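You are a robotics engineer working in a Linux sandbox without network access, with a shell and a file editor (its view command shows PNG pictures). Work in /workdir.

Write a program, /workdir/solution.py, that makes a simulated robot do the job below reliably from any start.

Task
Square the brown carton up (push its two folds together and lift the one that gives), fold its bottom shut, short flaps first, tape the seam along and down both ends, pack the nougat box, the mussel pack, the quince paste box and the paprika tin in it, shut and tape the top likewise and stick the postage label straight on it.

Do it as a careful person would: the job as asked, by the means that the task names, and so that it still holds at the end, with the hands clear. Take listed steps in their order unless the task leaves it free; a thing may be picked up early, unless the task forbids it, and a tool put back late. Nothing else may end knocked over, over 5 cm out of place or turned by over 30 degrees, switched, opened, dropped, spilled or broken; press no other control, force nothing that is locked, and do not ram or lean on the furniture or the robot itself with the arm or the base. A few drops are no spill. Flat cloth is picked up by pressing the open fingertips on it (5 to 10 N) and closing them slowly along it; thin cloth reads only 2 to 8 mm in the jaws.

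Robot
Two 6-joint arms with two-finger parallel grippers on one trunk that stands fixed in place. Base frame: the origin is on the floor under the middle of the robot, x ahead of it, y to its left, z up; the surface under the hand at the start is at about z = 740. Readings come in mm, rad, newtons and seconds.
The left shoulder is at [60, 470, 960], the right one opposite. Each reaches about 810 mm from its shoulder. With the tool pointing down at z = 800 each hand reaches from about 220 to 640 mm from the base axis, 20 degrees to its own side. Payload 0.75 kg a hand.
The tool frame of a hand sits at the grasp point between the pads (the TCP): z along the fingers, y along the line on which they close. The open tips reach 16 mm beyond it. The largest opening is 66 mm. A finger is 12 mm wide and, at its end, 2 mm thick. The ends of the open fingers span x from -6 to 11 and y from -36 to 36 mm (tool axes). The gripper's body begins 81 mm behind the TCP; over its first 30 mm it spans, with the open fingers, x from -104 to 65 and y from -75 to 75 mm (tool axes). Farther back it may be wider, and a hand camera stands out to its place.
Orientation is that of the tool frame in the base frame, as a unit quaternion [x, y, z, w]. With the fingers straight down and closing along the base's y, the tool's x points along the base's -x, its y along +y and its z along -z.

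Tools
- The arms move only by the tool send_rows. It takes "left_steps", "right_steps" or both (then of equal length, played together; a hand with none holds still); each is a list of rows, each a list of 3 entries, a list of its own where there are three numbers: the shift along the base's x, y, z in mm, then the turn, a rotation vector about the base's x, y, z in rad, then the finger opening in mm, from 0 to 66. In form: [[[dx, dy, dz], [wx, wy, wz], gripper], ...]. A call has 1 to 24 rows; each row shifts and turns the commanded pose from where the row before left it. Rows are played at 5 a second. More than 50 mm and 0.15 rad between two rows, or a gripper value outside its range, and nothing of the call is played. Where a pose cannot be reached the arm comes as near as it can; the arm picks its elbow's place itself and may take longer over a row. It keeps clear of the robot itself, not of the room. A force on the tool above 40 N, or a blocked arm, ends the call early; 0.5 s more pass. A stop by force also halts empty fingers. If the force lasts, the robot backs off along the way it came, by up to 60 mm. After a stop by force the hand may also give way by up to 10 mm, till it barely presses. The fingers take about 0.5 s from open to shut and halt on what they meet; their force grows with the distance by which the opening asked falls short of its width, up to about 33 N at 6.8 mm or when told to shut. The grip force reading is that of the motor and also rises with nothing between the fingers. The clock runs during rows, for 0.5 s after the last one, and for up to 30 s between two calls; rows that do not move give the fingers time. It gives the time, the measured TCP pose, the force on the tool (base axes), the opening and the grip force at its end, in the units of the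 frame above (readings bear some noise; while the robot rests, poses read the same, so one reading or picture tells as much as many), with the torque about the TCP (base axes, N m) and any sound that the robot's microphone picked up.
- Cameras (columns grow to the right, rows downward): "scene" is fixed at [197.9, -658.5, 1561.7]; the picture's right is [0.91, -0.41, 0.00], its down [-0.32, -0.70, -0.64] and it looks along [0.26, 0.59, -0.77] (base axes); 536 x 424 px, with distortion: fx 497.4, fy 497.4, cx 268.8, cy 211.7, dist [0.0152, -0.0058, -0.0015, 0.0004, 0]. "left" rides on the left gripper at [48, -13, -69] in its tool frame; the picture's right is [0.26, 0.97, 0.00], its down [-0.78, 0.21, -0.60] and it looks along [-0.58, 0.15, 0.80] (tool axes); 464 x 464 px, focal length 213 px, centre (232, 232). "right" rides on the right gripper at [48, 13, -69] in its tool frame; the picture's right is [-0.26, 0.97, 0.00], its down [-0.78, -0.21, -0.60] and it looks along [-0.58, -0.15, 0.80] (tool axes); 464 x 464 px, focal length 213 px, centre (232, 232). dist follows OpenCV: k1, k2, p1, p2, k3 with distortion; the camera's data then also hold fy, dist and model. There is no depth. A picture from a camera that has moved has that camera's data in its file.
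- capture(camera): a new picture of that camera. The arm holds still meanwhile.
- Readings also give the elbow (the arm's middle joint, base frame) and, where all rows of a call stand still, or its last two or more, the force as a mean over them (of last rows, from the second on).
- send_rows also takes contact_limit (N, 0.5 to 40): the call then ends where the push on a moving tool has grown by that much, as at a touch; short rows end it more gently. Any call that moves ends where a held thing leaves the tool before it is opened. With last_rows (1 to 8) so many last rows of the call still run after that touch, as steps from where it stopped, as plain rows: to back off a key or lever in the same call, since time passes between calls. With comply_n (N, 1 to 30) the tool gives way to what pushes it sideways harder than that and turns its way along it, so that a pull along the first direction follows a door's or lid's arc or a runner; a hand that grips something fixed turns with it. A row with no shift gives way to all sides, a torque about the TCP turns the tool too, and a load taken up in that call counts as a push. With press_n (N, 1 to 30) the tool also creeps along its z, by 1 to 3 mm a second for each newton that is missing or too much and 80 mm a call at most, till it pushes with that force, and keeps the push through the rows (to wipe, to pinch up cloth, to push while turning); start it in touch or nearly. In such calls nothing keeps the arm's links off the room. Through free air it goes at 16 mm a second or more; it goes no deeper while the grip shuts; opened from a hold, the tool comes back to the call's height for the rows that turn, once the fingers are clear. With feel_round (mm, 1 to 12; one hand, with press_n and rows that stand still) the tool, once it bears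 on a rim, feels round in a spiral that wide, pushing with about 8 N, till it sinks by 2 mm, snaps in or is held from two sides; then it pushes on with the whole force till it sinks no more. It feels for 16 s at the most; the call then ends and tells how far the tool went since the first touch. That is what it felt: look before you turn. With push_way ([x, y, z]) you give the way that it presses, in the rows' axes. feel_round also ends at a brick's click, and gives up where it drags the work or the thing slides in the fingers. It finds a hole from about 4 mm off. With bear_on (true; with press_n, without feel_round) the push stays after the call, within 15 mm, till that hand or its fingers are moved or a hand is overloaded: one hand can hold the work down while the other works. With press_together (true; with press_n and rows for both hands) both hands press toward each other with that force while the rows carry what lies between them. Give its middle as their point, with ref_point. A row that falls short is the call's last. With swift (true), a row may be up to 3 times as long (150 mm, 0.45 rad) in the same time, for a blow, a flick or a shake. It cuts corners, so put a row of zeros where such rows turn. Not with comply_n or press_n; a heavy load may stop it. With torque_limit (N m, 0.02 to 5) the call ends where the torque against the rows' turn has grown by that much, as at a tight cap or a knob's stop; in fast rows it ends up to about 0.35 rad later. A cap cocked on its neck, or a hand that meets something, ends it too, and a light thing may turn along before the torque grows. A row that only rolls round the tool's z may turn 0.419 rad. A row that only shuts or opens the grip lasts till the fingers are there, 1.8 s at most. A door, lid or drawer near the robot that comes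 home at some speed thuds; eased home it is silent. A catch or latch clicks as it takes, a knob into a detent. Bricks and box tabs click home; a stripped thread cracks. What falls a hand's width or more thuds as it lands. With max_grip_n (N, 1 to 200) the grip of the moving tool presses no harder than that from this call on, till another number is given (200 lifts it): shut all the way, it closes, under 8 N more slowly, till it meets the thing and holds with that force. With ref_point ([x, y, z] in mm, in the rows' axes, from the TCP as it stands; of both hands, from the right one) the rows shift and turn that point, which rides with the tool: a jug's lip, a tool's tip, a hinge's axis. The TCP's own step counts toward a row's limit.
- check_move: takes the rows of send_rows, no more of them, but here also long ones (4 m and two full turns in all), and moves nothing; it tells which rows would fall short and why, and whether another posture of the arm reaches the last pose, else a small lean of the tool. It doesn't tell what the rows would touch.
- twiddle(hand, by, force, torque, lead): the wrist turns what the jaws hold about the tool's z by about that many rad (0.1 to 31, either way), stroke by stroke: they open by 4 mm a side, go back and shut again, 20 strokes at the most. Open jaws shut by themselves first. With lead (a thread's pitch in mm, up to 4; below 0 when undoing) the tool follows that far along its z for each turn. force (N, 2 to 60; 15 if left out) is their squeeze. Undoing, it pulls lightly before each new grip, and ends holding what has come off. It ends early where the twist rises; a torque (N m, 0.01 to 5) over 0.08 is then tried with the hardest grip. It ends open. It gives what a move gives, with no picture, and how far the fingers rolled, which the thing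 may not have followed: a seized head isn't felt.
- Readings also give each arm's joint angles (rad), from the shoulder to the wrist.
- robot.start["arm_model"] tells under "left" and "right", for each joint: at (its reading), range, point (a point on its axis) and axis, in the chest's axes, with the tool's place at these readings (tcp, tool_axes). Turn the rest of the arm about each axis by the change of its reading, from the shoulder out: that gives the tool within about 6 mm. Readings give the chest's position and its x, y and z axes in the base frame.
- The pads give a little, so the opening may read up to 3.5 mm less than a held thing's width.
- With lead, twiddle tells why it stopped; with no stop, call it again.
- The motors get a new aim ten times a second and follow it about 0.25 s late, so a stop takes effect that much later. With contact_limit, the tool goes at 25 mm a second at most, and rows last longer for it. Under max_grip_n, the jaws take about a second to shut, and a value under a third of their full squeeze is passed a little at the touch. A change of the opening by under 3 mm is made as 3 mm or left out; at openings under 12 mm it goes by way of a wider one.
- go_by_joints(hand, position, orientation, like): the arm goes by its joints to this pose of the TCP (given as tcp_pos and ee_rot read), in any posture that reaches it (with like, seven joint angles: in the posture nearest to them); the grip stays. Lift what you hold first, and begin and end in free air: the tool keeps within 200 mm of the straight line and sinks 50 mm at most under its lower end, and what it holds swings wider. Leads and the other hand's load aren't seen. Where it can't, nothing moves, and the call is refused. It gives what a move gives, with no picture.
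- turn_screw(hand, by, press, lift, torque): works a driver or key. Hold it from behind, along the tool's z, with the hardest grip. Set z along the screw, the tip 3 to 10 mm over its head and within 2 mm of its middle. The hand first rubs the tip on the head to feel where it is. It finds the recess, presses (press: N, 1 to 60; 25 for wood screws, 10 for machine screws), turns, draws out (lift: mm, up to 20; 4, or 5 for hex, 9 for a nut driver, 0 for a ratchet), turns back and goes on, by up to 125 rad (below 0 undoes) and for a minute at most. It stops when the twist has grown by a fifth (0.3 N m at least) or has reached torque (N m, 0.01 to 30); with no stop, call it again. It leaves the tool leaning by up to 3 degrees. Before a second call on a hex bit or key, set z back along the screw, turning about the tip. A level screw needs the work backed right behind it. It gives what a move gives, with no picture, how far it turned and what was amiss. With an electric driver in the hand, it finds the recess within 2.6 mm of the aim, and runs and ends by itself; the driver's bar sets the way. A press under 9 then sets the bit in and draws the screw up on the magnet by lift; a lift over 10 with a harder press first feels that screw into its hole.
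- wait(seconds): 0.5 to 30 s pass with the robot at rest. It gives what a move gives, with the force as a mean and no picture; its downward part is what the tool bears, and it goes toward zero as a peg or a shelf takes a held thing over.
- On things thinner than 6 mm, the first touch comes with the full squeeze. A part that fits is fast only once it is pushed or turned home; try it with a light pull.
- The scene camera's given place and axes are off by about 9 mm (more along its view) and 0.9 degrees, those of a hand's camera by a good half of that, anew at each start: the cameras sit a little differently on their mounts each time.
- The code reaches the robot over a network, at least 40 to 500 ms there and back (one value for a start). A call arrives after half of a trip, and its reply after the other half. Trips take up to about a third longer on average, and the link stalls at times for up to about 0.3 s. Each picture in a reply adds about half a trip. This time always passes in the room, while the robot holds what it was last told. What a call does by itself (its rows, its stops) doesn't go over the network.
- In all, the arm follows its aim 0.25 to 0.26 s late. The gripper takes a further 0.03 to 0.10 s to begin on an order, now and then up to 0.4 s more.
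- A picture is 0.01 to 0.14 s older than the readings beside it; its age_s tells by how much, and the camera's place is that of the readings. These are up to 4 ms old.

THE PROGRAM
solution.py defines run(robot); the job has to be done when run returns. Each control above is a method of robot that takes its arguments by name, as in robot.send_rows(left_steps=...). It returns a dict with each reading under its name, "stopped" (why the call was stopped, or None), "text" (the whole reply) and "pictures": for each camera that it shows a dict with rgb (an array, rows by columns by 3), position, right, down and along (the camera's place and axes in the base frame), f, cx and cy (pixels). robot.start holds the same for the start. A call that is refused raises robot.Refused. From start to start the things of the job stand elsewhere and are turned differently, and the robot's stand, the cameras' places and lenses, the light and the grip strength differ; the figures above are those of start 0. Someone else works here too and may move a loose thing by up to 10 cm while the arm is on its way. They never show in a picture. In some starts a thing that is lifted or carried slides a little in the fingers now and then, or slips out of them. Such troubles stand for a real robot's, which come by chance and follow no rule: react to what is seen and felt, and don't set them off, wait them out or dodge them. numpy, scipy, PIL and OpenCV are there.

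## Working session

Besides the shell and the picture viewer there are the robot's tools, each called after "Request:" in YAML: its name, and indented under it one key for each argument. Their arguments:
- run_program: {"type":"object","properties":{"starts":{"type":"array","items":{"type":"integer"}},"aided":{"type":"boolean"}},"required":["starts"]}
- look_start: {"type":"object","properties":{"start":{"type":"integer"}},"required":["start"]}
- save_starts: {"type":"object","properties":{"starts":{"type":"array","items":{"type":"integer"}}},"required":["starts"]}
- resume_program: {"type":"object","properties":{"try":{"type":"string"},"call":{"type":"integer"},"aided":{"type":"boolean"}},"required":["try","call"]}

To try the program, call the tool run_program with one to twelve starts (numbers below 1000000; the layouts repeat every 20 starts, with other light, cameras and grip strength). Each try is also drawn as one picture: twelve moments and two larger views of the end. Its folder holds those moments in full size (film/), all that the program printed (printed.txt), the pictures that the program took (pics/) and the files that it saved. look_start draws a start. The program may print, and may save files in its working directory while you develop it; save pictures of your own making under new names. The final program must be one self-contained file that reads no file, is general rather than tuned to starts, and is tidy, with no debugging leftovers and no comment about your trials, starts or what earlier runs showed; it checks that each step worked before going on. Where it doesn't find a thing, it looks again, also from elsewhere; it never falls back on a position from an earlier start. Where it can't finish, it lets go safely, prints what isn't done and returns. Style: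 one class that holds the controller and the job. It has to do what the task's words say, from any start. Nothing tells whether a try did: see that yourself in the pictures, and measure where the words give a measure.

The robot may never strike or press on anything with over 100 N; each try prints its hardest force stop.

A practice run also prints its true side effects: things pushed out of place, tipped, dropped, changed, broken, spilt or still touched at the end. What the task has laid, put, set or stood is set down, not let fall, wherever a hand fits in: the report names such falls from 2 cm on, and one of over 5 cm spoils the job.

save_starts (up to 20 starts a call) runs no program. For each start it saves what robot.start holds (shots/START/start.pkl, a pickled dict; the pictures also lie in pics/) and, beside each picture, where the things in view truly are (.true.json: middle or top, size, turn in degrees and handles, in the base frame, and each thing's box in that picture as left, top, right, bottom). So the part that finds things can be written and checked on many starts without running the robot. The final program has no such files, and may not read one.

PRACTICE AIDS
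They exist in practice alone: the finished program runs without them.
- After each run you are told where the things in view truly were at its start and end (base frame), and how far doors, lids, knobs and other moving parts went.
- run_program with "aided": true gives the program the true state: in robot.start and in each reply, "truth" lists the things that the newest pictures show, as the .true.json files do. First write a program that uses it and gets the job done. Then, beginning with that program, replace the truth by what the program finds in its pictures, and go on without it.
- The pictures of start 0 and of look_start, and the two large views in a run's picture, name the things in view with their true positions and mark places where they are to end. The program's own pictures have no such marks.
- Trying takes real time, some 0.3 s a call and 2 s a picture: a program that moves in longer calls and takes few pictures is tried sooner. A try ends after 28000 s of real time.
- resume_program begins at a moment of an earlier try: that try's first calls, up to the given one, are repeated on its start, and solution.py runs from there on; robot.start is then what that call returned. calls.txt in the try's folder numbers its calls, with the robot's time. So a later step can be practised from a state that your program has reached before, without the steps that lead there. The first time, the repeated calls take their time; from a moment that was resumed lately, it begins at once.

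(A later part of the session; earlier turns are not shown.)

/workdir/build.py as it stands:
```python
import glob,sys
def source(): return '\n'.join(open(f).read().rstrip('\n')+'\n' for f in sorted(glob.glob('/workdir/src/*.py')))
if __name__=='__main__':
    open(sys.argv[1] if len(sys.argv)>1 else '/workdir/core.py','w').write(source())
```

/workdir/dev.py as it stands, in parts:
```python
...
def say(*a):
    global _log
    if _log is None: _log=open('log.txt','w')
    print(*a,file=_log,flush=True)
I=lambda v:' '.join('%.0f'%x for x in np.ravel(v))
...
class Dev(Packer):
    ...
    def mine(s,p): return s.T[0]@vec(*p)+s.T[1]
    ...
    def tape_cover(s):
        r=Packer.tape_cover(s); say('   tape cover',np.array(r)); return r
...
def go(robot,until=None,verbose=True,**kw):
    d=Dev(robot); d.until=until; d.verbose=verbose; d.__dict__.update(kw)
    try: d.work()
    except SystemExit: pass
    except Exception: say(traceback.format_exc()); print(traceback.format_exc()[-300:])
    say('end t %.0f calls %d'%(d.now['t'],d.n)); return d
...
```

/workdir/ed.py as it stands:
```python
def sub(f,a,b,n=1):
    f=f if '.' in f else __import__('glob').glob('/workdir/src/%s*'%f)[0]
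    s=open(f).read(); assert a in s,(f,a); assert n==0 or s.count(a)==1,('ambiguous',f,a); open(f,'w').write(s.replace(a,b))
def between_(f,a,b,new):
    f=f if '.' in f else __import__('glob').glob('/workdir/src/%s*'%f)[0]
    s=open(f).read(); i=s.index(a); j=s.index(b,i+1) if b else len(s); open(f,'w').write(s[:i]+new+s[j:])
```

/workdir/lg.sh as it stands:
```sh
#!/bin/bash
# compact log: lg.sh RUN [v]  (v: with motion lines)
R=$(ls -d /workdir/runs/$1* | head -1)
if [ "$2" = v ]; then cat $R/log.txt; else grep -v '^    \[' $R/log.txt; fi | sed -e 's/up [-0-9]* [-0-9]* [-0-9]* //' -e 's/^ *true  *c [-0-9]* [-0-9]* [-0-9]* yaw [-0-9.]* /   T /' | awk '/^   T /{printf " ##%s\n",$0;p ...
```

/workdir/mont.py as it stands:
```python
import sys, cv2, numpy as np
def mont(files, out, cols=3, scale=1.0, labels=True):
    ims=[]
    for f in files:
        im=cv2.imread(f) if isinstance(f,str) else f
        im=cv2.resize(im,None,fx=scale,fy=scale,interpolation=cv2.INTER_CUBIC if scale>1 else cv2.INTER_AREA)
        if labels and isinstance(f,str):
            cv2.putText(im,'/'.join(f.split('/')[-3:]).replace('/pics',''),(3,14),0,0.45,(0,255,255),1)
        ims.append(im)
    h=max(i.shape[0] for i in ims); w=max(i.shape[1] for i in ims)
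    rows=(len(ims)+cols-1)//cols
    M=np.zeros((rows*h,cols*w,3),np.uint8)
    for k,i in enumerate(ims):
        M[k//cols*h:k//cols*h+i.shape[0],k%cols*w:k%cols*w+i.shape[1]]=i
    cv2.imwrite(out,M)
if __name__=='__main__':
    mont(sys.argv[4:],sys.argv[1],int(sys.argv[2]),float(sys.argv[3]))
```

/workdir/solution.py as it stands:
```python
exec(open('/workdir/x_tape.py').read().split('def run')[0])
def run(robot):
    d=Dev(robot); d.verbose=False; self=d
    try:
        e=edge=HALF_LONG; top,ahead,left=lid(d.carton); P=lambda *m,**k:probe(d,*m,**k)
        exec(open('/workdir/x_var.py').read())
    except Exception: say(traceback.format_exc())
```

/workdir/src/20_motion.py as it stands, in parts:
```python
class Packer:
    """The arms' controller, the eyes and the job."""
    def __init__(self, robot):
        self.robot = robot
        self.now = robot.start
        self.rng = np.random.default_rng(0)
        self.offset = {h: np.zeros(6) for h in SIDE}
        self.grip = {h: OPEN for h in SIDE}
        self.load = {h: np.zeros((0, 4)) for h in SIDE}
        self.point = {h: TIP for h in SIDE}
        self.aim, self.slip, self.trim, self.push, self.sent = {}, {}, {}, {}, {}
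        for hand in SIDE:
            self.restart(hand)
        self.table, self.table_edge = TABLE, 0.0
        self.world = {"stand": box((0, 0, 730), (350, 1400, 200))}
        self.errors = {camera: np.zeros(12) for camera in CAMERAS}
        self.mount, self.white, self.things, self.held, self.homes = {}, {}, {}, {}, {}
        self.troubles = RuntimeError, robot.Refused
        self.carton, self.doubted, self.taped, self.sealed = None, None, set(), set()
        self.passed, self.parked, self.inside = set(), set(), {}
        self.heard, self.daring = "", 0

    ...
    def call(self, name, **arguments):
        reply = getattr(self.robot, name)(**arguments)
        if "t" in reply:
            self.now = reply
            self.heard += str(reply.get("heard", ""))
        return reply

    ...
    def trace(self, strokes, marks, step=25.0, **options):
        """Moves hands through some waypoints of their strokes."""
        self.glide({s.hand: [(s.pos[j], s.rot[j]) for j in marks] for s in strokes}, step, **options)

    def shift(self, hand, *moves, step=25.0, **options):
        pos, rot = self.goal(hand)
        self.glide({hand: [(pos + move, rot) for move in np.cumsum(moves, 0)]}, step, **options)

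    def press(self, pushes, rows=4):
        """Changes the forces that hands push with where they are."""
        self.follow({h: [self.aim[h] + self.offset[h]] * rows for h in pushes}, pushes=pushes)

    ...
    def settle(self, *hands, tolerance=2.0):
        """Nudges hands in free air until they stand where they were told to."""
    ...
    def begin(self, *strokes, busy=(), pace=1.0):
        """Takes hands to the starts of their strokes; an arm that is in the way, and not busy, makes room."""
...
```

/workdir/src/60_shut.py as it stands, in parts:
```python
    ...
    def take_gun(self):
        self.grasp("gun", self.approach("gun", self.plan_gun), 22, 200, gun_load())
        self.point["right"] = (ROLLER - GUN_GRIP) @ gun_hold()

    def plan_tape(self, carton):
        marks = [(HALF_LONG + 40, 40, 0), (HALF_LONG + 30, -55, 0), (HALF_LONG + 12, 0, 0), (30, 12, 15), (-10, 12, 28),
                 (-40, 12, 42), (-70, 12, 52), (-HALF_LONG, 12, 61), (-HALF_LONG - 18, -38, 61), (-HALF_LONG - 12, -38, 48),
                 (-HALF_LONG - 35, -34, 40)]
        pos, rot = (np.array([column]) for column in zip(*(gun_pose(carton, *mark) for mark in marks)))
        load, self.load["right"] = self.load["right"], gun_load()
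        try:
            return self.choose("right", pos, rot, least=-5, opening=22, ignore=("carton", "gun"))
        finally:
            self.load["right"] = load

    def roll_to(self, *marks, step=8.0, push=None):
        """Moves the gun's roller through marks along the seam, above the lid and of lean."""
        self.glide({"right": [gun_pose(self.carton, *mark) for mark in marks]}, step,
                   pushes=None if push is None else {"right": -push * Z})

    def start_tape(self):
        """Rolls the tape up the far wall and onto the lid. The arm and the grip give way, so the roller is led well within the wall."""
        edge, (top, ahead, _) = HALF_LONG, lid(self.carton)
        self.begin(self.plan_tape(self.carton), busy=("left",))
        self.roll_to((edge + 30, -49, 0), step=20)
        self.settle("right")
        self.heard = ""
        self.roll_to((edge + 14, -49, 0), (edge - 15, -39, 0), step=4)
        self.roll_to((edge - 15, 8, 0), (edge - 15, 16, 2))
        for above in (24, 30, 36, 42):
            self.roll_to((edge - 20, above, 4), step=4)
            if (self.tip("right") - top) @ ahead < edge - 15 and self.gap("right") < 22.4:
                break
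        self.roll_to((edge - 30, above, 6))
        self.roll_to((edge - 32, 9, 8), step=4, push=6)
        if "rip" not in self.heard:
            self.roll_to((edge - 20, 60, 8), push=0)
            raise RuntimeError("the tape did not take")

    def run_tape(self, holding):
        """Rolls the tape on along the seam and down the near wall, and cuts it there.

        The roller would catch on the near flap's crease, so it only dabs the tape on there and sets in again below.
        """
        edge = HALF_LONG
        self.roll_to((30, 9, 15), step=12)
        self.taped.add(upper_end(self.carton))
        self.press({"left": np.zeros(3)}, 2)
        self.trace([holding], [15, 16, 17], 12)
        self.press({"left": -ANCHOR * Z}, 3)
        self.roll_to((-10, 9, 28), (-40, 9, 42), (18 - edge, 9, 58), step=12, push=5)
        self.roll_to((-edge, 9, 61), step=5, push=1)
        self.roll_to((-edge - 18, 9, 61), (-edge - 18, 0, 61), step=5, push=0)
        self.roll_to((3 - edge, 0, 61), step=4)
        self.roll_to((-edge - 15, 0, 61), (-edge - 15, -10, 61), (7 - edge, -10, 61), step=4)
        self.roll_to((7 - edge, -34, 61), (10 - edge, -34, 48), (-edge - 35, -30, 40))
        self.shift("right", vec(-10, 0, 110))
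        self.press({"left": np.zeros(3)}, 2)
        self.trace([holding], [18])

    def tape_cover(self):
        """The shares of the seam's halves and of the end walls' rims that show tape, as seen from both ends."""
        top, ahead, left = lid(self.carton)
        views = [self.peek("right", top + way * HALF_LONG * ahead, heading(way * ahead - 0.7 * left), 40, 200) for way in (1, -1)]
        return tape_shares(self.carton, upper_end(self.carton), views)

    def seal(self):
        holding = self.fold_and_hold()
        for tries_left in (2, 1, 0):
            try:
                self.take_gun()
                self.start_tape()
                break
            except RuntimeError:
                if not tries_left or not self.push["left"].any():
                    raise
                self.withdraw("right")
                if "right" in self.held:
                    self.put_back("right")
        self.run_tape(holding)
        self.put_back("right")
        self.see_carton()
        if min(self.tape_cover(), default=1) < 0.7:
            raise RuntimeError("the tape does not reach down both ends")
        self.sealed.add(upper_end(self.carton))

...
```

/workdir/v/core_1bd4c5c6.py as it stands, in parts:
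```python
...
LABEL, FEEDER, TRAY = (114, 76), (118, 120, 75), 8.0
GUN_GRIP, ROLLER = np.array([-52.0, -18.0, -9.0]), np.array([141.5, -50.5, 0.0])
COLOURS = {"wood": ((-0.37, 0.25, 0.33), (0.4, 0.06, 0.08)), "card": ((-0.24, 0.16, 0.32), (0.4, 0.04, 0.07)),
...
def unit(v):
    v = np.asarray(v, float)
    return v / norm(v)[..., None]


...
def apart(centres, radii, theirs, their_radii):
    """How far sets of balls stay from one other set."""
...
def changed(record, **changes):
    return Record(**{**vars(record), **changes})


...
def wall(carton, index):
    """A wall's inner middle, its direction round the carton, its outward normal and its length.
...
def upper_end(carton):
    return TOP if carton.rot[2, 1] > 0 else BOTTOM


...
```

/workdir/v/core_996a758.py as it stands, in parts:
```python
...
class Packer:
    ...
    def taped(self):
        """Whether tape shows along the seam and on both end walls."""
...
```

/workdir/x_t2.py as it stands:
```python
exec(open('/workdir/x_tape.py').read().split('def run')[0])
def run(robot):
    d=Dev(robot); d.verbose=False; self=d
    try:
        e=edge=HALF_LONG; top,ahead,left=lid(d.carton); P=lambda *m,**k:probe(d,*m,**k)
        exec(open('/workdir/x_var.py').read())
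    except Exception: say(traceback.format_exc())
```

```bash
cd /workdir; cat > x_var.py <<'E'
self.begin(self.plan_tape(self.carton), busy=("left",))
def Q(*m,**k):
    d.heard=''; d.roll_to(*m,**k); F=np.column_stack([ahead,left,Z]); say('   t %.1f'%d.now['t'],I(m[-1]),'enc',I((d.tip('right')-top)@F),'gap',d.gap('right'),d.heard)
def lay():
    d.roll_to((100,40,8),step=15,push=0); Q((100,9,8),step=6,push=6); Q((60,9,8),step=10)
d.roll_to((edge+40,50,8),step=15)
say('A time'); lay(); Q((60,42,8),push=0)
for i in range(4): d.heard=''; d.call('wait',seconds=3); say('   wait',d.heard)
say('B path')
for i in range(5): Q((60,52,8),(60,36,8),step=8)
say('C distance')
for z in range(50,140,10): Q((60,z,8),step=10)
for D in (15,25,35,45):
    say('D',D); lay(); Q((60,32,8),push=0); Q((60-D,32,8)); Q((60-D,9,8),step=6,push=6); Q((50-D,9,8)); Q((50-D,32,8),push=0); Q((50-D,150,8),step=25)
say('E back'); lay(); Q((75,9,8)); Q((90,9,8)); Q((50,9,8)); Q((50,32,8),push=0); Q((50,150,8),step=25)
say('F force')
for push,z in ((0,24),(0,20),(0,16),(0,12),(2,9)):
    d.roll_to((100,40,8),step=15,push=0); Q((100,z,8),step=6,push=push); Q((50,z,8),step=10); Q((50,40,8),push=0); Q((50,150,8),step=25)
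E
cp x_t2.py solution.py
```

```text
(no output)
```

Request:
resume_program:
  try: "105_start142"
  call: 211
  aided: true

```text
start 142: the program ran to its end; ended at 452 s after 3 calls; force stops 0; side effects: carton front bottom is still touched; pc gun is still touched; carton back bottom is still touched; picture: runs/107_start142/film.png
truly, at the start (base frame, mm): brown carton middle [450.0, -105.0, 742.0], turned -74.0 degrees; nougat box middle [337.0, 97.0, 759.0], turned -7.0 degrees; brown carton inside top [410.0, -117.0, 816.0], turned -74.0 degrees; mussel pack middle [335.0, 184.0, 762.0], turned -12.0 degrees; quince paste box middle [474.0, 263.0, 766.0], turned -13.0 degrees; paprika tin middle [456.0, 145.0, 781.0], turned -3.0 degrees; postage label middle [353.0, 297.0, 823.0], turned -9.0 degrees; parcel board middle [391.0, 215.0, 744.0], turned -9.0 degrees; label feeder middle [357.0, 323.0, 785.0], turned -9.0 degrees; brown carton left bottom flap middle [363.0, -96.0, 748.0], turned to 0.0 degrees (shut 90.0, open 0.0); brown carton front bottom flap middle [369.0, -128.0, 742.0], turned to 0.0 degrees (shut 90.0, open 0.0); brown carton left wall middle [441.0, -74.0, 748.0], turned to 2.0 degrees (shut 90.0, open 0.0); brown carton left top flap middle [519.0, -51.0, 748.0], turned to 0.0 degrees (shut 90.0, open 0.0); brown carton back bottom flap middle [409.0, -268.0, 751.0], turned to 0.0 degrees (shut 90.0, open 0.0); brown carton front top flap middle [532.0, -81.0, 742.0], turned to 0.0 degrees (shut 90.0, open 0.0); brown carton back wall middle [490.0, -244.0, 751.0], turned to 178.0 degrees (shut 90.0, open 0.0)
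truly, at the end (base frame, mm): brown carton middle [332.0, -206.0, 861.0], turned -23.0 degrees; nougat box middle [337.0, 97.0, 759.0], turned -7.0 degrees; brown carton inside top [361.0, -137.0, 904.0], turned -23.0 degrees; mussel pack middle [335.0, 184.0, 762.0], turned -12.0 degrees; quince paste box middle [474.0, 263.0, 766.0], turned -13.0 degrees; paprika tin middle [456.0, 145.0, 781.0], turned -3.0 degrees; postage label middle [353.0, 297.0, 823.0], turned -9.0 degrees; brown carton left bottom flap middle [299.0, -113.0, 904.0], turned to 92.3 degrees (shut 90.0, open 0.0); brown carton front bottom flap middle [347.0, -172.0, 909.0], turned to 90.4 degrees (shut 90.0, open 0.0); brown carton back bottom flap middle [381.0, -105.0, 912.0], turned to 86.8 degrees (shut 90.0, open 0.0); red tape gun middle [529.0, -205.0, 1088.0], turned 0.0 degrees; brown carton left wall middle [266.0, -97.0, 861.0], turned to 87.4 degrees (shut 90.0, open 0.0); brown carton right bottom flap middle [429.0, -164.0, 905.0], turned to 90.7 degrees (shut 90.0, open 0.0); brown carton front top flap middle [333.0, -205.0, 776.0], turned to 1.5 degrees (shut 90.0, open 0.0); parcel board middle [391.0, 215.0, 744.0], turned -9.0 degrees; carton leaflet middle [770.0, -191.0, 873.0], turned -81.0 degrees
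truly, parts that move: brown carton left bottom flap turns from 90 (shut) to 0 (open) degrees: 0 at the start, 0 to 92.3 on the way, 92.3 at the end; brown carton front bottom flap turns from 90 (shut) to 0 (open) degrees: 0 at the start, 0 to 90.4 on the way, 90.4 at the end; brown carton left wall turns from 90 (shut) to 0 (open) degrees: 2 at the start, 2 to 87.4 on the way, 87.4 at the end; brown carton left top flap turns from 90 (shut) to 0 (open) degrees: 0 at the start, 0 to 0 on the way, 0 at the end; brown carton back bottom flap turns from 90 (shut) to 0 (open) degrees: 0 at the start, 0 to 86.9 on the way, 86.8 at the end; brown carton front top flap turns from 90 (shut) to 0 (open) degrees: 0 at the start, 0 to 1.5 on the way, 1.5 at the end; brown carton back wall turns from 90 (shut) to 0 (open) degrees: 178 at the start, 178 to 178 on the way, 178 at the end; brown carton right bottom flap turns from 90 (shut) to 0 (open) degrees: 90.7 at the start, 90.7 to 90.7 on the way, 90.7 at the end
```

```bash
cd /workdir; cat $(ls -d runs/107* | head -1)/log.txt | grep -v '! heard' | cut -c1-200
```

```text
loaded /workdir/runs/105_start142/ck_442.40.pkl
A time
Traceback (most recent call last):
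  File "solution.py", line 6, in run
    exec(open('/workdir/x_var.py').read())
    ~~~~^^^^^^^^^^^^^^^^^^^^^^^^^^^^^^^^^^
  File "<string>", line 7, in <module>
  File "<string>", line 5, in lay
NameError: name 'd' is not defined. Did you mean: 'id'?
```

```bash
cd /workdir; sed -i "s|exec(open('/workdir/x_var.py').read())|exec(open('/workdir/x_var.py').read(),{**globals(),**locals()})|" x_t2.py x_tape.py; cp x_t2.py solution.py
```

```text
(no output)
```

Request:
resume_program:
  try: "105_start142"
  call: 211
  aided: true

```text
start 142: the program ran to its end; ended at 602 s after 94 calls; force stops 0; side effects: carton front bottom is still touched; pc gun is still touched; picture: runs/108_start142/film.png
truly, at the start (base frame, mm): brown carton middle [450.0, -105.0, 742.0], turned -74.0 degrees; nougat box middle [337.0, 97.0, 759.0], turned -7.0 degrees; brown carton inside top [410.0, -117.0, 816.0], turned -74.0 degrees; mussel pack middle [335.0, 184.0, 762.0], turned -12.0 degrees; quince paste box middle [474.0, 263.0, 766.0], turned -13.0 degrees; paprika tin middle [456.0, 145.0, 781.0], turned -3.0 degrees; postage label middle [353.0, 297.0, 823.0], turned -9.0 degrees; parcel board middle [391.0, 215.0, 744.0], turned -9.0 degrees; label feeder middle [357.0, 323.0, 785.0], turned -9.0 degrees; brown carton left bottom flap middle [363.0, -96.0, 748.0], turned to 0.0 degrees (shut 90.0, open 0.0); brown carton front bottom flap middle [369.0, -128.0, 742.0], turned to 0.0 degrees (shut 90.0, open 0.0); brown carton left wall middle [441.0, -74.0, 748.0], turned to 2.0 degrees (shut 90.0, open 0.0); brown carton left top flap middle [519.0, -51.0, 748.0], turned to 0.0 degrees (shut 90.0, open 0.0); brown carton back bottom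 flap middle [409.0, -268.0, 751.0], turned to 0.0 degrees (shut 90.0, open 0.0); brown carton front top flap middle [532.0, -81.0, 742.0], turned to 0.0 degrees (shut 90.0, open 0.0); brown carton back wall middle [490.0, -244.0, 751.0], turned to 178.0 degrees (shut 90.0, open 0.0)
truly, at the end (base frame, mm): brown carton middle [332.0, -206.0, 861.0], turned -23.0 degrees; nougat box middle [337.0, 97.0, 759.0], turned -7.0 degrees; brown carton inside top [361.0, -138.0, 904.0], turned -23.0 degrees; mussel pack middle [335.0, 184.0, 762.0], turned -12.0 degrees; quince paste box middle [474.0, 263.0, 766.0], turned -13.0 degrees; paprika tin middle [456.0, 145.0, 781.0], turned -3.0 degrees; postage label middle [353.0, 297.0, 823.0], turned -9.0 degrees; brown carton left bottom flap middle [298.0, -113.0, 901.0], turned to 96.8 degrees (shut 90.0, open 0.0); brown carton front bottom flap middle [346.0, -172.0, 909.0], turned to 90.5 degrees (shut 90.0, open 0.0); brown carton back bottom flap middle [381.0, -106.0, 909.0], turned to 90.2 degrees (shut 90.0, open 0.0); red tape gun middle [431.0, -178.0, 1204.0], turned -98.0 degrees; brown carton left wall middle [265.0, -97.0, 861.0], turned to 87.3 degrees (shut 90.0, open 0.0); brown carton front top flap middle [333.0, -205.0, 776.0], turned to 1.7 degrees (shut 90.0, open 0.0); parcel board middle [391.0, 215.0, 744.0], turned -9.0 degrees; tape gun board middle [426.0, -520.0, 744.0], turned -94.0 degrees
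truly, parts that move: brown carton left bottom flap turns from 90 (shut) to 0 (open) degrees: 0 at the start, 0 to 96.8 on the way, 96.8 at the end; brown carton front bottom flap turns from 90 (shut) to 0 (open) degrees: 0 at the start, 0 to 90.5 on the way, 90.5 at the end; brown carton left wall turns from 90 (shut) to 0 (open) degrees: 2 at the start, 2 to 87.4 on the way, 87.3 at the end; brown carton left top flap turns from 90 (shut) to 0 (open) degrees: 0 at the start, 0 to 0 on the way, 0 at the end; brown carton back bottom flap turns from 90 (shut) to 0 (open) degrees: 0 at the start, 0 to 90.4 on the way, 90.2 at the end; brown carton front top flap turns from 90 (shut) to 0 (open) degrees: 0 at the start, 0 to 1.9 on the way, 1.7 at the end; brown carton back wall turns from 90 (shut) to 0 (open) degrees: 178 at the start, 178 to 178 on the way, 178 at the end; brown carton right bottom flap turns from 90 (shut) to 0 (open) degrees: 90.7 at the start, 90.7 to 91.9 on the way, 91.9 at the end
```

```bash
cd /workdir; cat $(ls -d runs/108* | head -1)/log.txt | grep -v '! heard' | cut -c1-200
```

```text
loaded /workdir/runs/105_start142/ck_442.40.pkl
A time
   t 454.8 100 9 8 enc 95 0 15 gap 21.7 rip
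   t 456.3 60 9 8 enc 63 -2 15 gap 21.7 rip
   t 458.0 60 42 8 enc 55 -5 31 gap 21.7 
   wait 
   wait 
   wait 
   wait 
B path
   t 474.1 60 36 8 enc 56 -6 23 gap 21.7 
   t 475.6 60 36 8 enc 56 -4 24 gap 21.7 
   t 477.1 60 36 8 enc 55 -5 25 gap 21.7 
   t 478.6 60 36 8 enc 54 -4 26 gap 21.7 
   t 480.0 60 36 8 enc 55 -6 23 gap 21.7 
C distance
   t 481.1 60 50 8 enc 56 -5 39 gap 21.7 
   t 482.0 60 60 8 enc 56 -5 49 gap 21.7 
   t 482.9 60 70 8 enc 56 -5 58 gap 21.7 
   t 483.9 60 80 8 enc 56 -5 69 gap 21.7 
   t 484.7 60 90 8 enc 56 -5 79 gap 21.7 
   t 485.6 60 100 8 enc 56 -6 89 gap 21.7 
   t 486.5 60 110 8 enc 56 -6 99 gap 21.7 
   t 487.4 60 120 8 enc 57 -5 109 gap 21.7 snap
   t 488.2 60 130 8 enc 56 -3 119 gap 21.7 
D 15
   t 492.2 100 9 8 enc 97 -1 14 gap 21.7 rip
   t 493.7 60 9 8 enc 62 -2 13 gap 21.7 rip
   t 495.0 60 32 8 enc 56 -6 21 gap 21.7 
   t 496.1 45 32 8 enc 41 -6 18 gap 21.7 
   t 497.5 45 9 8 enc 41 0 13 gap 21.7 rip
   t 498.6 35 9 8 enc 37 -1 13 gap 21.7 
   t 499.9 35 32 8 enc 32 -5 22 gap 21.7 rip
   t 501.6 35 150 8 enc 31 -5 140 gap 21.7 snap
D 25
   t 505.9 100 9 8 enc 98 -2 13 gap 21.7 rip
   t 507.4 60 9 8 enc 61 -1 13 gap 21.7 rip
   t 508.7 60 32 8 enc 56 -6 21 gap 21.7 
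   t 510.2 35 32 8 enc 32 -6 18 gap 21.7 
   t 511.7 35 9 8 enc 30 -0 13 gap 21.7 rip
   t 512.8 25 9 8 enc 26 -1 13 gap 21.7 
   t 514.1 25 32 8 enc 20 -5 23 gap 21.7 
   t 515.8 25 150 8 enc 21 -4 138 gap 21.7 snap
D 35
   t 520.2 100 9 8 enc 97 -2 12 gap 21.7 
   t 521.6 60 9 8 enc 62 -2 12 gap 21.7 
   t 522.9 60 32 8 enc 56 -6 21 gap 21.7 
   t 524.6 25 32 8 enc 23 -5 18 gap 21.7 
   t 526.1 25 9 8 enc 21 -1 12 gap 21.7 
   t 527.2 15 9 8 enc 16 -2 12 gap 21.7 
   t 528.4 15 32 8 enc 10 -4 24 gap 21.7 
   t 530.1 15 150 8 enc 11 -4 140 gap 21.7 
D 45
   t 534.7 100 9 8 enc 97 -1 11 gap 21.7 
   t 536.4 60 9 8 enc 63 -4 11 gap 21.7 
   t 537.6 60 32 8 enc 57 -5 22 gap 21.7 
   t 539.5 15 32 8 enc 12 -4 18 gap 21.7 
   t 541.0 15 9 8 enc 11 -0 10 gap 21.7 
   t 542.1 5 9 8 enc 7 -2 10 gap 21.7 
   t 543.3 5 32 8 enc 1 -5 24 gap 21.7 
   t 545.0 5 150 8 enc 1 -4 140 gap 21.7 
E back
   t 549.6 100 9 8 enc 98 -3 9 gap 21.7 
   t 551.1 60 9 8 enc 57 -8 -5 gap 22.0 
   t 552.1 75 9 8 enc 68 -7 -6 gap 22.0 
   t 553.2 90 9 8 enc 84 -9 -7 gap 22.0 
   t 554.9 50 9 8 enc 48 -10 -10 gap 22.0 
   t 556.2 50 32 8 enc 47 -5 16 gap 21.7 
   t 557.8 50 150 8 enc 47 -4 140 gap 21.7 
F force
   t 561.7 100 24 8 enc 98 -5 12 gap 21.7 
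   t 563.4 50 24 8 enc 47 -5 10 gap 21.7 
   t 564.5 50 40 8 enc 47 -5 27 gap 21.7 
   t 566.1 50 150 8 enc 46 -3 139 gap 21.7 
   t 570.1 100 20 8 enc 100 -5 9 gap 21.7 
   t 571.8 50 20 8 enc 48 -4 8 gap 21.7 
   t 573.1 50 40 8 enc 45 -5 29 gap 21.7 
   t 574.8 50 150 8 enc 46 -2 139 gap 21.7 
   t 578.7 100 16 8 enc 98 -4 9 gap 21.7 
   t 580.4 50 16 8 enc 48 -4 8 gap 21.7 
   t 581.7 50 40 8 enc 48 -5 30 gap 21.7 
   t 583.4 50 150 8 enc 47 -3 139 gap 21.7 
   t 587.5 100 12 8 enc 100 -3 8 gap 21.7 
   t 589.2 50 12 8 enc 51 -2 7 gap 21.7 
   t 590.6 50 40 8 enc 45 -4 29 gap 21.7 
   t 592.3 50 150 8 enc 46 -3 140 gap 21.7 
   t 596.7 100 9 8 enc 98 -3 6 gap 21.7 
   t 598.4 50 9 8 enc 48 -4 0 gap 21.7 
   t 599.8 50 40 8 enc 47 -5 29 gap 21.7 
   t 601.5 50 150 8 enc 46 -3 140 gap 21.7 
```

```bash
cd /workdir; cat > t17.py <<'E'
import glob,re,sys
for f in sorted(sum([glob.glob('/workdir/runs/%s*/log.txt'%r) for r in sys.argv[1:]],[])):
    L=open(f).read().split('\n'); cur=[]
    for l in L:
        m=re.match(r'\s+\[\d+\] (start_tape|run_tape|roll_down|seal)\S* r \S+ \S+ \S+ e (\S+) (\S+) (\S+) F .* gap (\S+) ?(.*)',l)
        if m: cur.append('%s/%s%s'%(m[4],m[5][1:],''.join(w[0] for w in m[6].replace(',','').split()).upper()) if m[1]!='start_tape' else '%s%s'%(m[5][1:],''.join(w[0] for w in m[6].replace(',','').split()).upper()))
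        if 'tape cover' in l: print(f.split('/')[3][-12:].replace('start',''),' '.join(cur),l.split('cover')[1]); cur=[]
E
python3 t17.py 099 100 101 102 103 104 | cut -c1-200
```

```text
099_100   [1. 1. 1. 1.]
100_102   [1. 1. 1. 1.]
100_103   [1. 1. 1. 1.]
100_107   [1.   1.   0.97 1.  ]
100_109   [1. 1. 1. 1.]
100_111   [1.   1.   0.83 0.67]
100_111   [1.   1.   0.83 0.67]
101_111   [0.5  0.   0.56 0.56]
101_111   [1. 1. 1. 1.]
101_122   [1.   1.   0.97 1.  ]
101_123   [1. 1. 1. 1.]
101_123   [1. 1. 1. 1.]
101_125   [1. 1. 1. 1.]
101_126   [1. 1. 1. 1.]
101_126   [1. 1. 1. 1.]
101_127   [1. 1. 1. 1.]
101_127   [1. 1. 1. 1.]
101_129   [1. 1. 1. 1.]
101_129   [1. 1. 1. 1.]
101_130   [1.   1.   0.97 1.  ]
104_142 1.7 2.8 3.2R 3.2R 1.7 1.7 2.0R 6/2.0R -10/3.2RRRR -7/2.8 -9/2.0 -10/2.0 -10/2.4SR -12/2.8 -16/2.8S  [1.   0.44 0.81 0.67]
104_142 2.0 2.8R 2.8 1.7 1.7 1.7SR 5/1.7R -7/2.8RRR -4/2.4 -7/2.0 -8/2.4 -8/2.8 -9/3.2S -11/2.8  [1.   0.5  0.83 0.67]
104_142 2.0 2.8 2.8R 1.7 1.7 1.7SR 4/1.7R -7/2.8RRR -5/2.4 -7/2.0 -7/2.4 -8/2.8SR -10/2.8 -14/2.8S  [1.   0.5  0.83 0.67]
104_142 2.0 2.8 2.8 2.0R 2.0 2.0R 3/2.0R -7/2.8RRRR -4/2.4 -7/2.0 -7/2.4 -7/2.4 -9/2.8SR -11/2.8S  [1.   0.5  0.83 0.67]
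104_142 2.0 2.8 2.8R 1.7 1.7 1.7SR 5/1.7R -7/2.8RRR -4/2.4 -7/2.0 -8/2.4 -7/2.8SR -9/3.2 -12/2.8S  [1.   0.5  0.83 0.67]
104_151 1.8 2.7R 2.8R 1.8 1.8 1.8R 5/1.8R -8/2.8RRRR -6/2.6 -8/1.9 -6/2.4R -6/2.7 -8/2.8R -12/2.8S  [1. 1. 1. 1.]
104_151 1.8 2.2R 2.3R 2.3 1.8 1.8 1.8R 4/1.8R -8/3.1RRR -7/3.0 -9/1.8R -8/2.0R -7/2.1R -12/2.3RSR -12/2.3S  [1. 1. 1. 1.]
104_152 1.8 2.5R 2.5RR 1.8 1.8 1.8R 4/1.8R -5/2.2RRRR -5/2.2R -9/1.8 -8/2.0R -7/2.0R -12/2.2R -14/2.2S  [1. 1. 1. 1.]
104_152 1.8 2.2RSR 2.5R 2.5 2.5 1.8 1.8 1.8R 5/1.8R -4/2.2RRR -4/2.2R -6/1.8 -6/2.0R -6/2.2R -11/2.5RSR -12/2.5S  [1. 1. 1. 1.]
104_158 1.7 2.4 2.4RR 2.4 1.7 1.7 1.7R 11/1.7R -8/3.2RRRR -7/2.8 -10/1.7R -8/2.0R -6/2.0 -11/2.4R -11/2.4S  [1. 1. 1. 1.]
104_158 1.7 2.0 2.4R 2.4 2.4 1.7 1.7 1.7R 5/1.7RR -6/2.4RRR -6/2.4R -7/1.7 -5/2.0R -5/2.0R -8/2.4RSR -10/2.4S  [1. 1. 1. 1.]
104_159 1.8 2.6R 2.6R 1.8 1.8 1.8R 5/1.8R -6/2.3RRRR -5/2.2 -7/1.8 -6/2.2R -6/2.5R -10/2.5R -11/2.3S  [1. 1. 1. 1.]
104_159 1.8 2.3R 2.3RR 1.8 1.8 1.8R 2/1.8R -5/2.1RRR -5/2.1R -6/1.8 -2/1.9R -4/2.3R -8/2.6RSR -11/2.6S  [1. 1. 1. 1.]
```

```bash
cd /workdir; export OMP_NUM_THREADS=1 OPENBLAS_NUM_THREADS=1; cp -r src old/src_104; cat ed.py; python3 - <<'E'
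exec(open('/workdir/ed.py').read())
between_('60','    def start_tape(self):','    def tape_cover(self):','''    def start_tape(self):
        """Rolls the tape up the far wall and onto the lid. The arm and the grip give way, so the roller is led well within the wall."""
        edge, (top, ahead, _), firm = HALF_LONG, lid(self.carton), 20 + self.firmer
        self.begin(self.plan_tape(self.carton), busy=("left",))
        self.roll_to((edge + 30, -49, 0), step=20)
        self.settle("right")
        self.heard = ""
        self.roll_to((edge + 14, -49, 0), (edge - firm, -41, 0), step=4)
        self.roll_to((edge - firm, 8, 0), (edge - firm, 16, 2))
        for above in (24, 30, 36, 42):
            self.roll_to((edge - 22, above, 4), step=4)
            if (self.tip("right") - top) @ ahead < edge - 15 and self.gap("right") < 22.4:
                break
        self.roll_to((edge - 27, above, 6))
        self.roll_to((edge - 28, 9, 8), step=4, push=6)
        if "rip" not in self.heard:
            self.roll_to((edge - 20, 60, 8), push=0)
            raise RuntimeError("the tape did not take")

    def run_tape(self, holding):
        """Rolls the tape on along the seam and down the near wall, and cuts it there.

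        As the gun leans, it gives in the grip, and the hand sinks by as much as the roller lags. The roller
        would catch on the near flap's crease, so it only dabs the tape on there and sets in again below.
        """
        edge, firm = HALF_LONG, 8 + self.firmer
        self.roll_to((30, 9, 15), step=12)
        level = self.tip("right")[2]
        self.taped.add(upper_end(self.carton))
        self.press({"left": np.zeros(3)}, 2)
        self.trace([holding], [15, 16, 17], 12)
        self.press({"left": -ANCHOR * Z}, 3)
        self.roll_to((-10, 9, 28), (-40, 9, 42), (18 - edge, 9, 58), step=12, push=5)
        give = np.clip(level - self.tip("right")[2], 0, 20)
        rim = 0.8 * give - 6
        self.roll_to((6 - edge - 0.8 * give, 9, 61), step=5, push=3)
        self.roll_to((-edge - 18, rim + 9, 61), (-edge - 18, rim, 61), step=5, push=0)
        self.roll_to((firm - edge, rim, 61), step=4)
        self.roll_to((-edge - 15, rim, 61), (-edge - 15, rim - 10, 61), (firm + 3 - edge, rim - 10, 61), step=4)
        self.roll_to((firm + 3 - edge, rim - 34, 61), (firm + 5 - edge, rim - 34, 48), (-edge - 35, -30, 40))
        self.shift("right", vec(-10, 0, 110))
        self.press({"left": np.zeros(3)}, 2)
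        self.trace([holding], [18])

''')
sub('20','self.heard, self.daring = "", 0','self.heard, self.daring, self.firmer = "", 0, 0')
sub('60','''                if not tries_left or not self.push["left"].any():
                    raise
''','''                if not tries_left or not self.push["left"].any():
                    raise
''')
sub('60','''            self.roll_to((edge - 20, 60, 8), push=0)
''','''            self.roll_to((edge - 20, 60, 8), push=0)
            self.firmer = min(self.firmer + 4, 8)
''')
sub('60','''< 0.7:
''','''< 0.7:
            self.firmer = min(self.firmer + 4, 8)
''')
E
cat >> dev.py <<'E'
def roll_dev(d,*marks,**k):
    if not getattr(d,'probing',True) or not hasattr(d.robot,'capture'): return Packer.roll_to(d,*marks,**k)
    v=d.verbose; d.verbose=False; n=len(d.heard)
    try: Packer.roll_to(d,*marks,**k)
    finally: d.verbose=v
    top,ahead,left=lid(d.carton); F=np.column_stack([ahead,left,Z]); h=''.join(w[0] for w in d.heard[n:].replace('rip','rip ').replace('snap','snap ').replace(',','').split()).upper()
    line='%-12s enc %s gap %.1f'%(I(marks[-1]),I((d.tip('right')-top)@F),d.gap('right'))
    if marks[-1][2]>55 or marks[-1][1]<-35 or marks[-1][0]==30:
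        t={x['name']:x for x in d.call('capture',camera='scene').get('truth',[])}.get('red tape gun')
        if t and d.k:
            top2,a2,l2=lid(changed(d.k,pos=d.mine(d.k.pos),rot=d.T[0]@d.k.rot)); F2=np.column_stack([a2,l2,Z]); c=(d.mine(t['centre'])-top2)@F2; w=unit(c-(d.mine(t['handles'][0])-top2)@F2)
            side=unit(np.cross(w,-Y)); side=side*np.sign(np.cross(w,side)@-Y); x=np.cos(.185)*w-np.sin(.185)*side; y=np.sin(.185)*w+np.cos(.185)*side
            line+=' | true %s lean %.0f tilt %s G %.0f'%(I(c+141.5*x-50.5*y),np.degrees(np.arctan2(x[0],-x[2])),t['tilt'],d.now['right_grasp_force'])
    say('    [%d] roll'%d.n,line,h)
Dev.roll_to=roll_dev
E
cat > solution.py <<'E'
exec(open('/workdir/dev.py').read())
def run(robot): go(robot,until=lambda s,n:s.now['t']>450)
E
```

```text
def sub(f,a,b,n=1):
    f=f if '.' in f else __import__('glob').glob('/workdir/src/%s*'%f)[0]
    s=open(f).read(); assert a in s,(f,a); assert n==0 or s.count(a)==1,('ambiguous',f,a); open(f,'w').write(s.replace(a,b))
def between_(f,a,b,new):
    f=f if '.' in f else __import__('glob').glob('/workdir/src/%s*'%f)[0]
    s=open(f).read(); i=s.index(a); j=s.index(b,i+1) if b else len(s); open(f,'w').write(s[:i]+new+s[j:])
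```

Request:
resume_program:
  try: "104_start142"
  call: 180
  aided: true

```text
start 142: the program ran to its end; ended at 565 s after 89 calls; force stops 0; side effects: none; picture: runs/109_start142/film.png
truly, at the start (base frame, mm): brown carton middle [450.0, -105.0, 742.0], turned -74.0 degrees; nougat box middle [337.0, 97.0, 759.0], turned -7.0 degrees; brown carton inside top [410.0, -117.0, 816.0], turned -74.0 degrees; mussel pack middle [335.0, 184.0, 762.0], turned -12.0 degrees; quince paste box middle [474.0, 263.0, 766.0], turned -13.0 degrees; paprika tin middle [456.0, 145.0, 781.0], turned -3.0 degrees; postage label middle [353.0, 297.0, 823.0], turned -9.0 degrees; parcel board middle [391.0, 215.0, 744.0], turned -9.0 degrees; label feeder middle [357.0, 323.0, 785.0], turned -9.0 degrees; brown carton left bottom flap middle [363.0, -96.0, 748.0], turned to 0.0 degrees (shut 90.0, open 0.0); brown carton front bottom flap middle [369.0, -128.0, 742.0], turned to 0.0 degrees (shut 90.0, open 0.0); brown carton left wall middle [441.0, -74.0, 748.0], turned to 2.0 degrees (shut 90.0, open 0.0); brown carton left top flap middle [519.0, -51.0, 748.0], turned to 0.0 degrees (shut 90.0, open 0.0); brown carton back bottom flap middle [409.0, -268.0, 751.0], turned to 0.0 degrees (shut 90.0, open 0.0); brown carton front top flap middle [532.0, -81.0, 742.0], turned to 0.0 degrees (shut 90.0, open 0.0); brown carton back wall middle [490.0, -244.0, 751.0], turned to 178.0 degrees (shut 90.0, open 0.0)
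truly, at the end (base frame, mm): brown carton middle [333.0, -206.0, 861.0], turned -23.0 degrees; nougat box middle [337.0, 97.0, 759.0], turned -7.0 degrees; brown carton inside top [361.0, -137.0, 904.0], turned -23.0 degrees; mussel pack middle [335.0, 184.0, 762.0], turned -12.0 degrees; quince paste box middle [474.0, 263.0, 766.0], turned -13.0 degrees; paprika tin middle [456.0, 145.0, 781.0], turned -3.0 degrees; postage label middle [353.0, 297.0, 823.0], turned -9.0 degrees; brown carton left bottom flap middle [299.0, -113.0, 905.0], turned to 91.7 degrees (shut 90.0, open 0.0); brown carton front bottom flap middle [347.0, -171.0, 909.0], turned to 90.4 degrees (shut 90.0, open 0.0); brown carton back bottom flap middle [382.0, -105.0, 909.0], turned to 90.3 degrees (shut 90.0, open 0.0); brown carton left wall middle [266.0, -97.0, 861.0], turned to 87.4 degrees (shut 90.0, open 0.0); brown carton back wall middle [396.0, -71.0, 861.0], turned to 92.6 degrees (shut 90.0, open 0.0); brown carton right bottom flap middle [429.0, -164.0, 905.0], turned to 90.6 degrees (shut 90.0, open 0.0); brown carton right wall middle [463.0, -179.0, 861.0], turned to 87.4 degrees (shut 90.0, open 0.0); brown carton left top flap middle [266.0, -97.0, 780.0], turned to -0.2 degrees (shut 90.0, open 0.0); brown carton front top flap middle [333.0, -205.0, 776.0], turned to 1.2 degrees (shut 90.0, open 0.0)
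truly, parts that move: brown carton left bottom flap turns from 90 (shut) to 0 (open) degrees: 0 at the start, 0 to 94.1 on the way, 91.7 at the end; brown carton front bottom flap turns from 90 (shut) to 0 (open) degrees: 0 at the start, 0 to 90.5 on the way, 90.4 at the end; brown carton left wall turns from 90 (shut) to 0 (open) degrees: 2 at the start, 2 to 87.4 on the way, 87.4 at the end; brown carton left top flap turns from 90 (shut) to 0 (open) degrees: 0 at the start, -0.2 to 0 on the way, -0.2 at the end; brown carton back bottom flap turns from 90 (shut) to 0 (open) degrees: 0 at the start, -1.4 to 90.3 on the way, 90.3 at the end; brown carton front top flap turns from 90 (shut) to 0 (open) degrees: 0 at the start, 0 to 1.5 on the way, 1.2 at the end; brown carton back wall turns from 90 (shut) to 0 (open) degrees: 178 at the start, 92.6 to 178 on the way, 92.6 at the end; brown carton right bottom flap turns from 90 (shut) to 0 (open) degrees: 89.4 at the start, 89.4 to 91.2 on the way, 90.6 at the end
seal: the tape does not reach down both ends
```

```bash
cd /workdir; W=150 ./lg.sh 109 v | grep -e roll -e cover -e FAIL -e Trace -e Error
```

```text
    [216] roll 139 -49 0    enc 134 -6 -63 gap 21.7 | true 132 7 -69 lean -1 tilt 93 G 22 
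    [220] roll 89 -41 0     enc 103 -8 -47 gap 23.2 | true 120 6 -54 lean 7 tilt 94 G 22 
    [221] roll 89 16 2      enc 101 -8 7 gap 23.2 RR
    [222] roll 87 24 4      enc 93 -7 19 gap 23.2 
    [223] roll 87 30 4      enc 83 -4 27 gap 22.0 
    [224] roll 82 30 6      enc 77 -4 21 gap 22.0 
    [225] roll 81 9 8       enc 77 -1 17 gap 22.0 R
    [227] roll 30 9 15      enc 32 -2 16 gap 21.7 | true 34 6 11 lean 16 tilt 93 G 22 R
    [232] roll -91 9 58     enc -93 -3 -2 gap 23.2 | true -79 11 11 lean 63 tilt 90 G 21 RRRR
    [234] roll -117 9 61    enc -120 -3 -2 gap 23.2 | true -107 14 10 lean 65 tilt 90 G 22 
    [236] roll -127 8 61    enc -131 -5 -5 gap 22.4 | true -139 8 -19 lean 55 tilt 90 G 22 
    [238] roll -101 8 61    enc -112 -3 -8 gap 22.8 | true -122 6 -24 lean 53 tilt 91 G 22 
    [240] roll -98 -2 61    enc -109 -4 -18 gap 23.2 | true -123 3 -37 lean 52 tilt 91 G 22 SR
    [241] roll -144 -30 40  enc -147 -5 -44 gap 23.6 
   tape cover [1.   1.   0.83 0.67]
  FAILED seal  : the tape does not reach down both ends @ seal:2108
```

```bash
cd /workdir; P=runs/109_start142/pics; ls $P | grep png | tail -22 | tr '\n' ' '; cat crop.py | head -20
```

```text
226_scene.png 234_right.png 235_scene.png 237_right.png 238_scene.png 240_right.png 254_scene.png 258_scene.png 265_scene.png 270_scene.png 272_scene.png 274_scene.png 276_scene.png 278_scene.png 294_left.png 296_right.png 297_scene.png 299_right.png 302_right.png 304_left.png 306_right.png 307_scene.png import sys,glob,cv2,numpy as np
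# crop.py out cols scale x0 y0 x1 y1 files...
out,cols,sc=sys.argv[1],int(sys.argv[2]),float(sys.argv[3]); x0,y0,x1,y1=map(int,sys.argv[4:8]); ims=[]
for f in sys.argv[8:]:
    im=cv2.resize(cv2.imread(f)[y0:y1,x0:x1],None,fx=sc,fy=sc,interpolation=cv2.INTER_CUBIC); cv2.putText(im,f.split('/')[-1][:5],(2,12),0,.45,(0,255,255)); ims.append(im)
while len(ims)%cols: ims.append(ims[0]*0)
cv2.imwrite(out,np.vstack([np.hstack(ims[i:i+cols]) for i in range(0,len(ims),cols)]))
```

```bash
cd /workdir; P=runs/109_start142/pics; python3 mont.py v/m1.png 2 1.3 $P/299_right.png $P/302_right.png; python3 crop.py v/m2.png 3 2.0 100 60 300 260 $P/270_scene.png $P/272_scene.png $P/274_scene.png $P/276_scene.png $P/278_scene.png $P/297_scene.png; python3 - <<'E'
import cv2,numpy as np
a,b=cv2.imread('/workdir/v/m1.png'),cv2.imread('/workdir/v/m2.png'); w=max(a.shape[1],b.shape[1])
cv2.imwrite('/workdir/v/m.png',np.vstack([np.pad(x,((0,0),(0,w-x.shape[1]),(0,0))) for x in (a,b)]))
E
```

```text
(no output)
```

View /workdir/v/m.png

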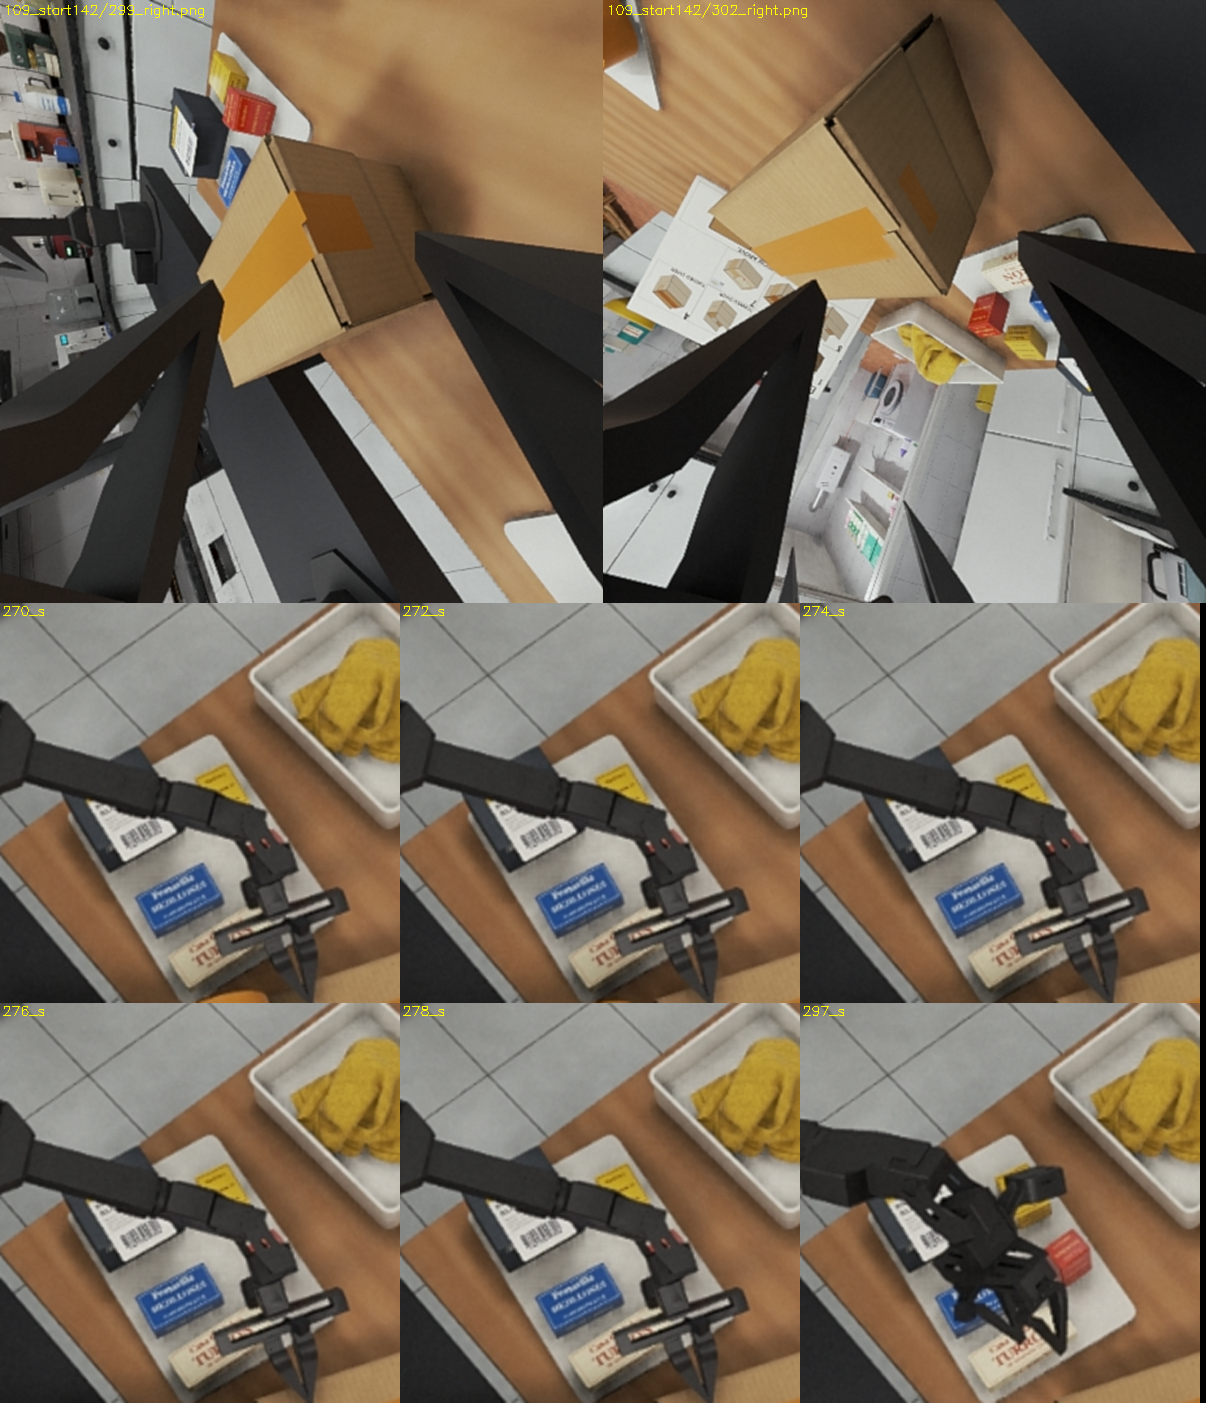

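```bash
cd /workdir; export OMP_NUM_THREADS=1 OPENBLAS_NUM_THREADS=1; python3 - <<'E'
exec(open('/workdir/ed.py').read())
between_('60','    def run_tape(self, holding):','    def tape_cover(self):','''    def run_tape(self, holding):
        """Rolls the tape on along the seam to the near edge.

        As the gun leans, it gives in the grip, and the hand sinks by as much as the roller lags.
        """
        self.roll_to((30, 9, 15), step=12)
        level = self.tip("right")[2]
        self.taped.add(upper_end(self.carton))
        self.press({"left": np.zeros(3)}, 2)
        self.trace([holding], [15, 16, 17], 12)
        self.press({"left": -ANCHOR * Z}, 3)
        self.roll_to((-10, 9, 28), (-40, 9, 42), (18 - HALF_LONG, 9, 58), step=12, push=5)
        lag = 0.8 * np.clip(level - self.tip("right")[2], 0, 20)
        self.roll_to((6 - HALF_LONG - lag, 9, 61), step=5, push=3)
        self.end_tape(level)
        self.press({"left": np.zeros(3)}, 2)
        self.trace([holding], [18])

    def end_tape(self, level):
        """Rolls the tape down the near wall and cuts it; level is the roller's height on the lid.

        The gun droops by as much as it pries the jaws apart. The roller would catch on the near flap's
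        crease, so it only dabs the tape on there and sets in again below.
        """
        edge, (top, ahead, _) = HALF_LONG, lid(self.carton)
        self.roll_to((-edge - 18, 22, 61), step=5, push=0)
        droop = 2 + 10 * np.clip(self.gap("right") - GUN_WIDTH, 0, 1.2)
        rim = np.clip(4 + level + droop - self.tip("right")[2], -4, 26)
        self.roll_to((-edge - 18, rim, 61), step=5)
        self.heard = ""
        for firm in (8, 13, 18, 23):
            self.roll_to((firm - edge, rim, 61), step=4)
            if "rip" in self.heard or (self.tip("right") - top) @ ahead < firm - edge - 15:
                break
        self.roll_to((-edge - 15, rim, 61), (-edge - 15, rim - 10, 61), (firm + 2 - edge, rim - 10, 61), step=4)
        self.roll_to((firm + 2 - edge, rim - 38, 61), (firm + 4 - edge, rim - 38, 48), (-edge - 35, -30, 40))
        self.shift("right", vec(-10, 0, 110))

''')
sub('00','GUN_GRIP, ROLLER = np.array([-52.0, -18.0, -9.0]), np.array([141.5, -50.5, 0.0])','GUN_GRIP, GUN_WIDTH, ROLLER = np.array([-52.0, -18.0, -9.0]), 21.7, np.array([141.5, -50.5, 0.0])')
sub('60','self.gap("right") < 22.4:','self.gap("right") < GUN_WIDTH + 0.7:')
sub('60','self.plan_gun), 22, 200','self.plan_gun), GUN_WIDTH, 200')
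sub('60','opening=22, ignore','opening=GUN_WIDTH, ignore')
E
cat solution.py
```

```text
exec(open('/workdir/dev.py').read())
def run(robot): go(robot,until=lambda s,n:s.now['t']>450)
```

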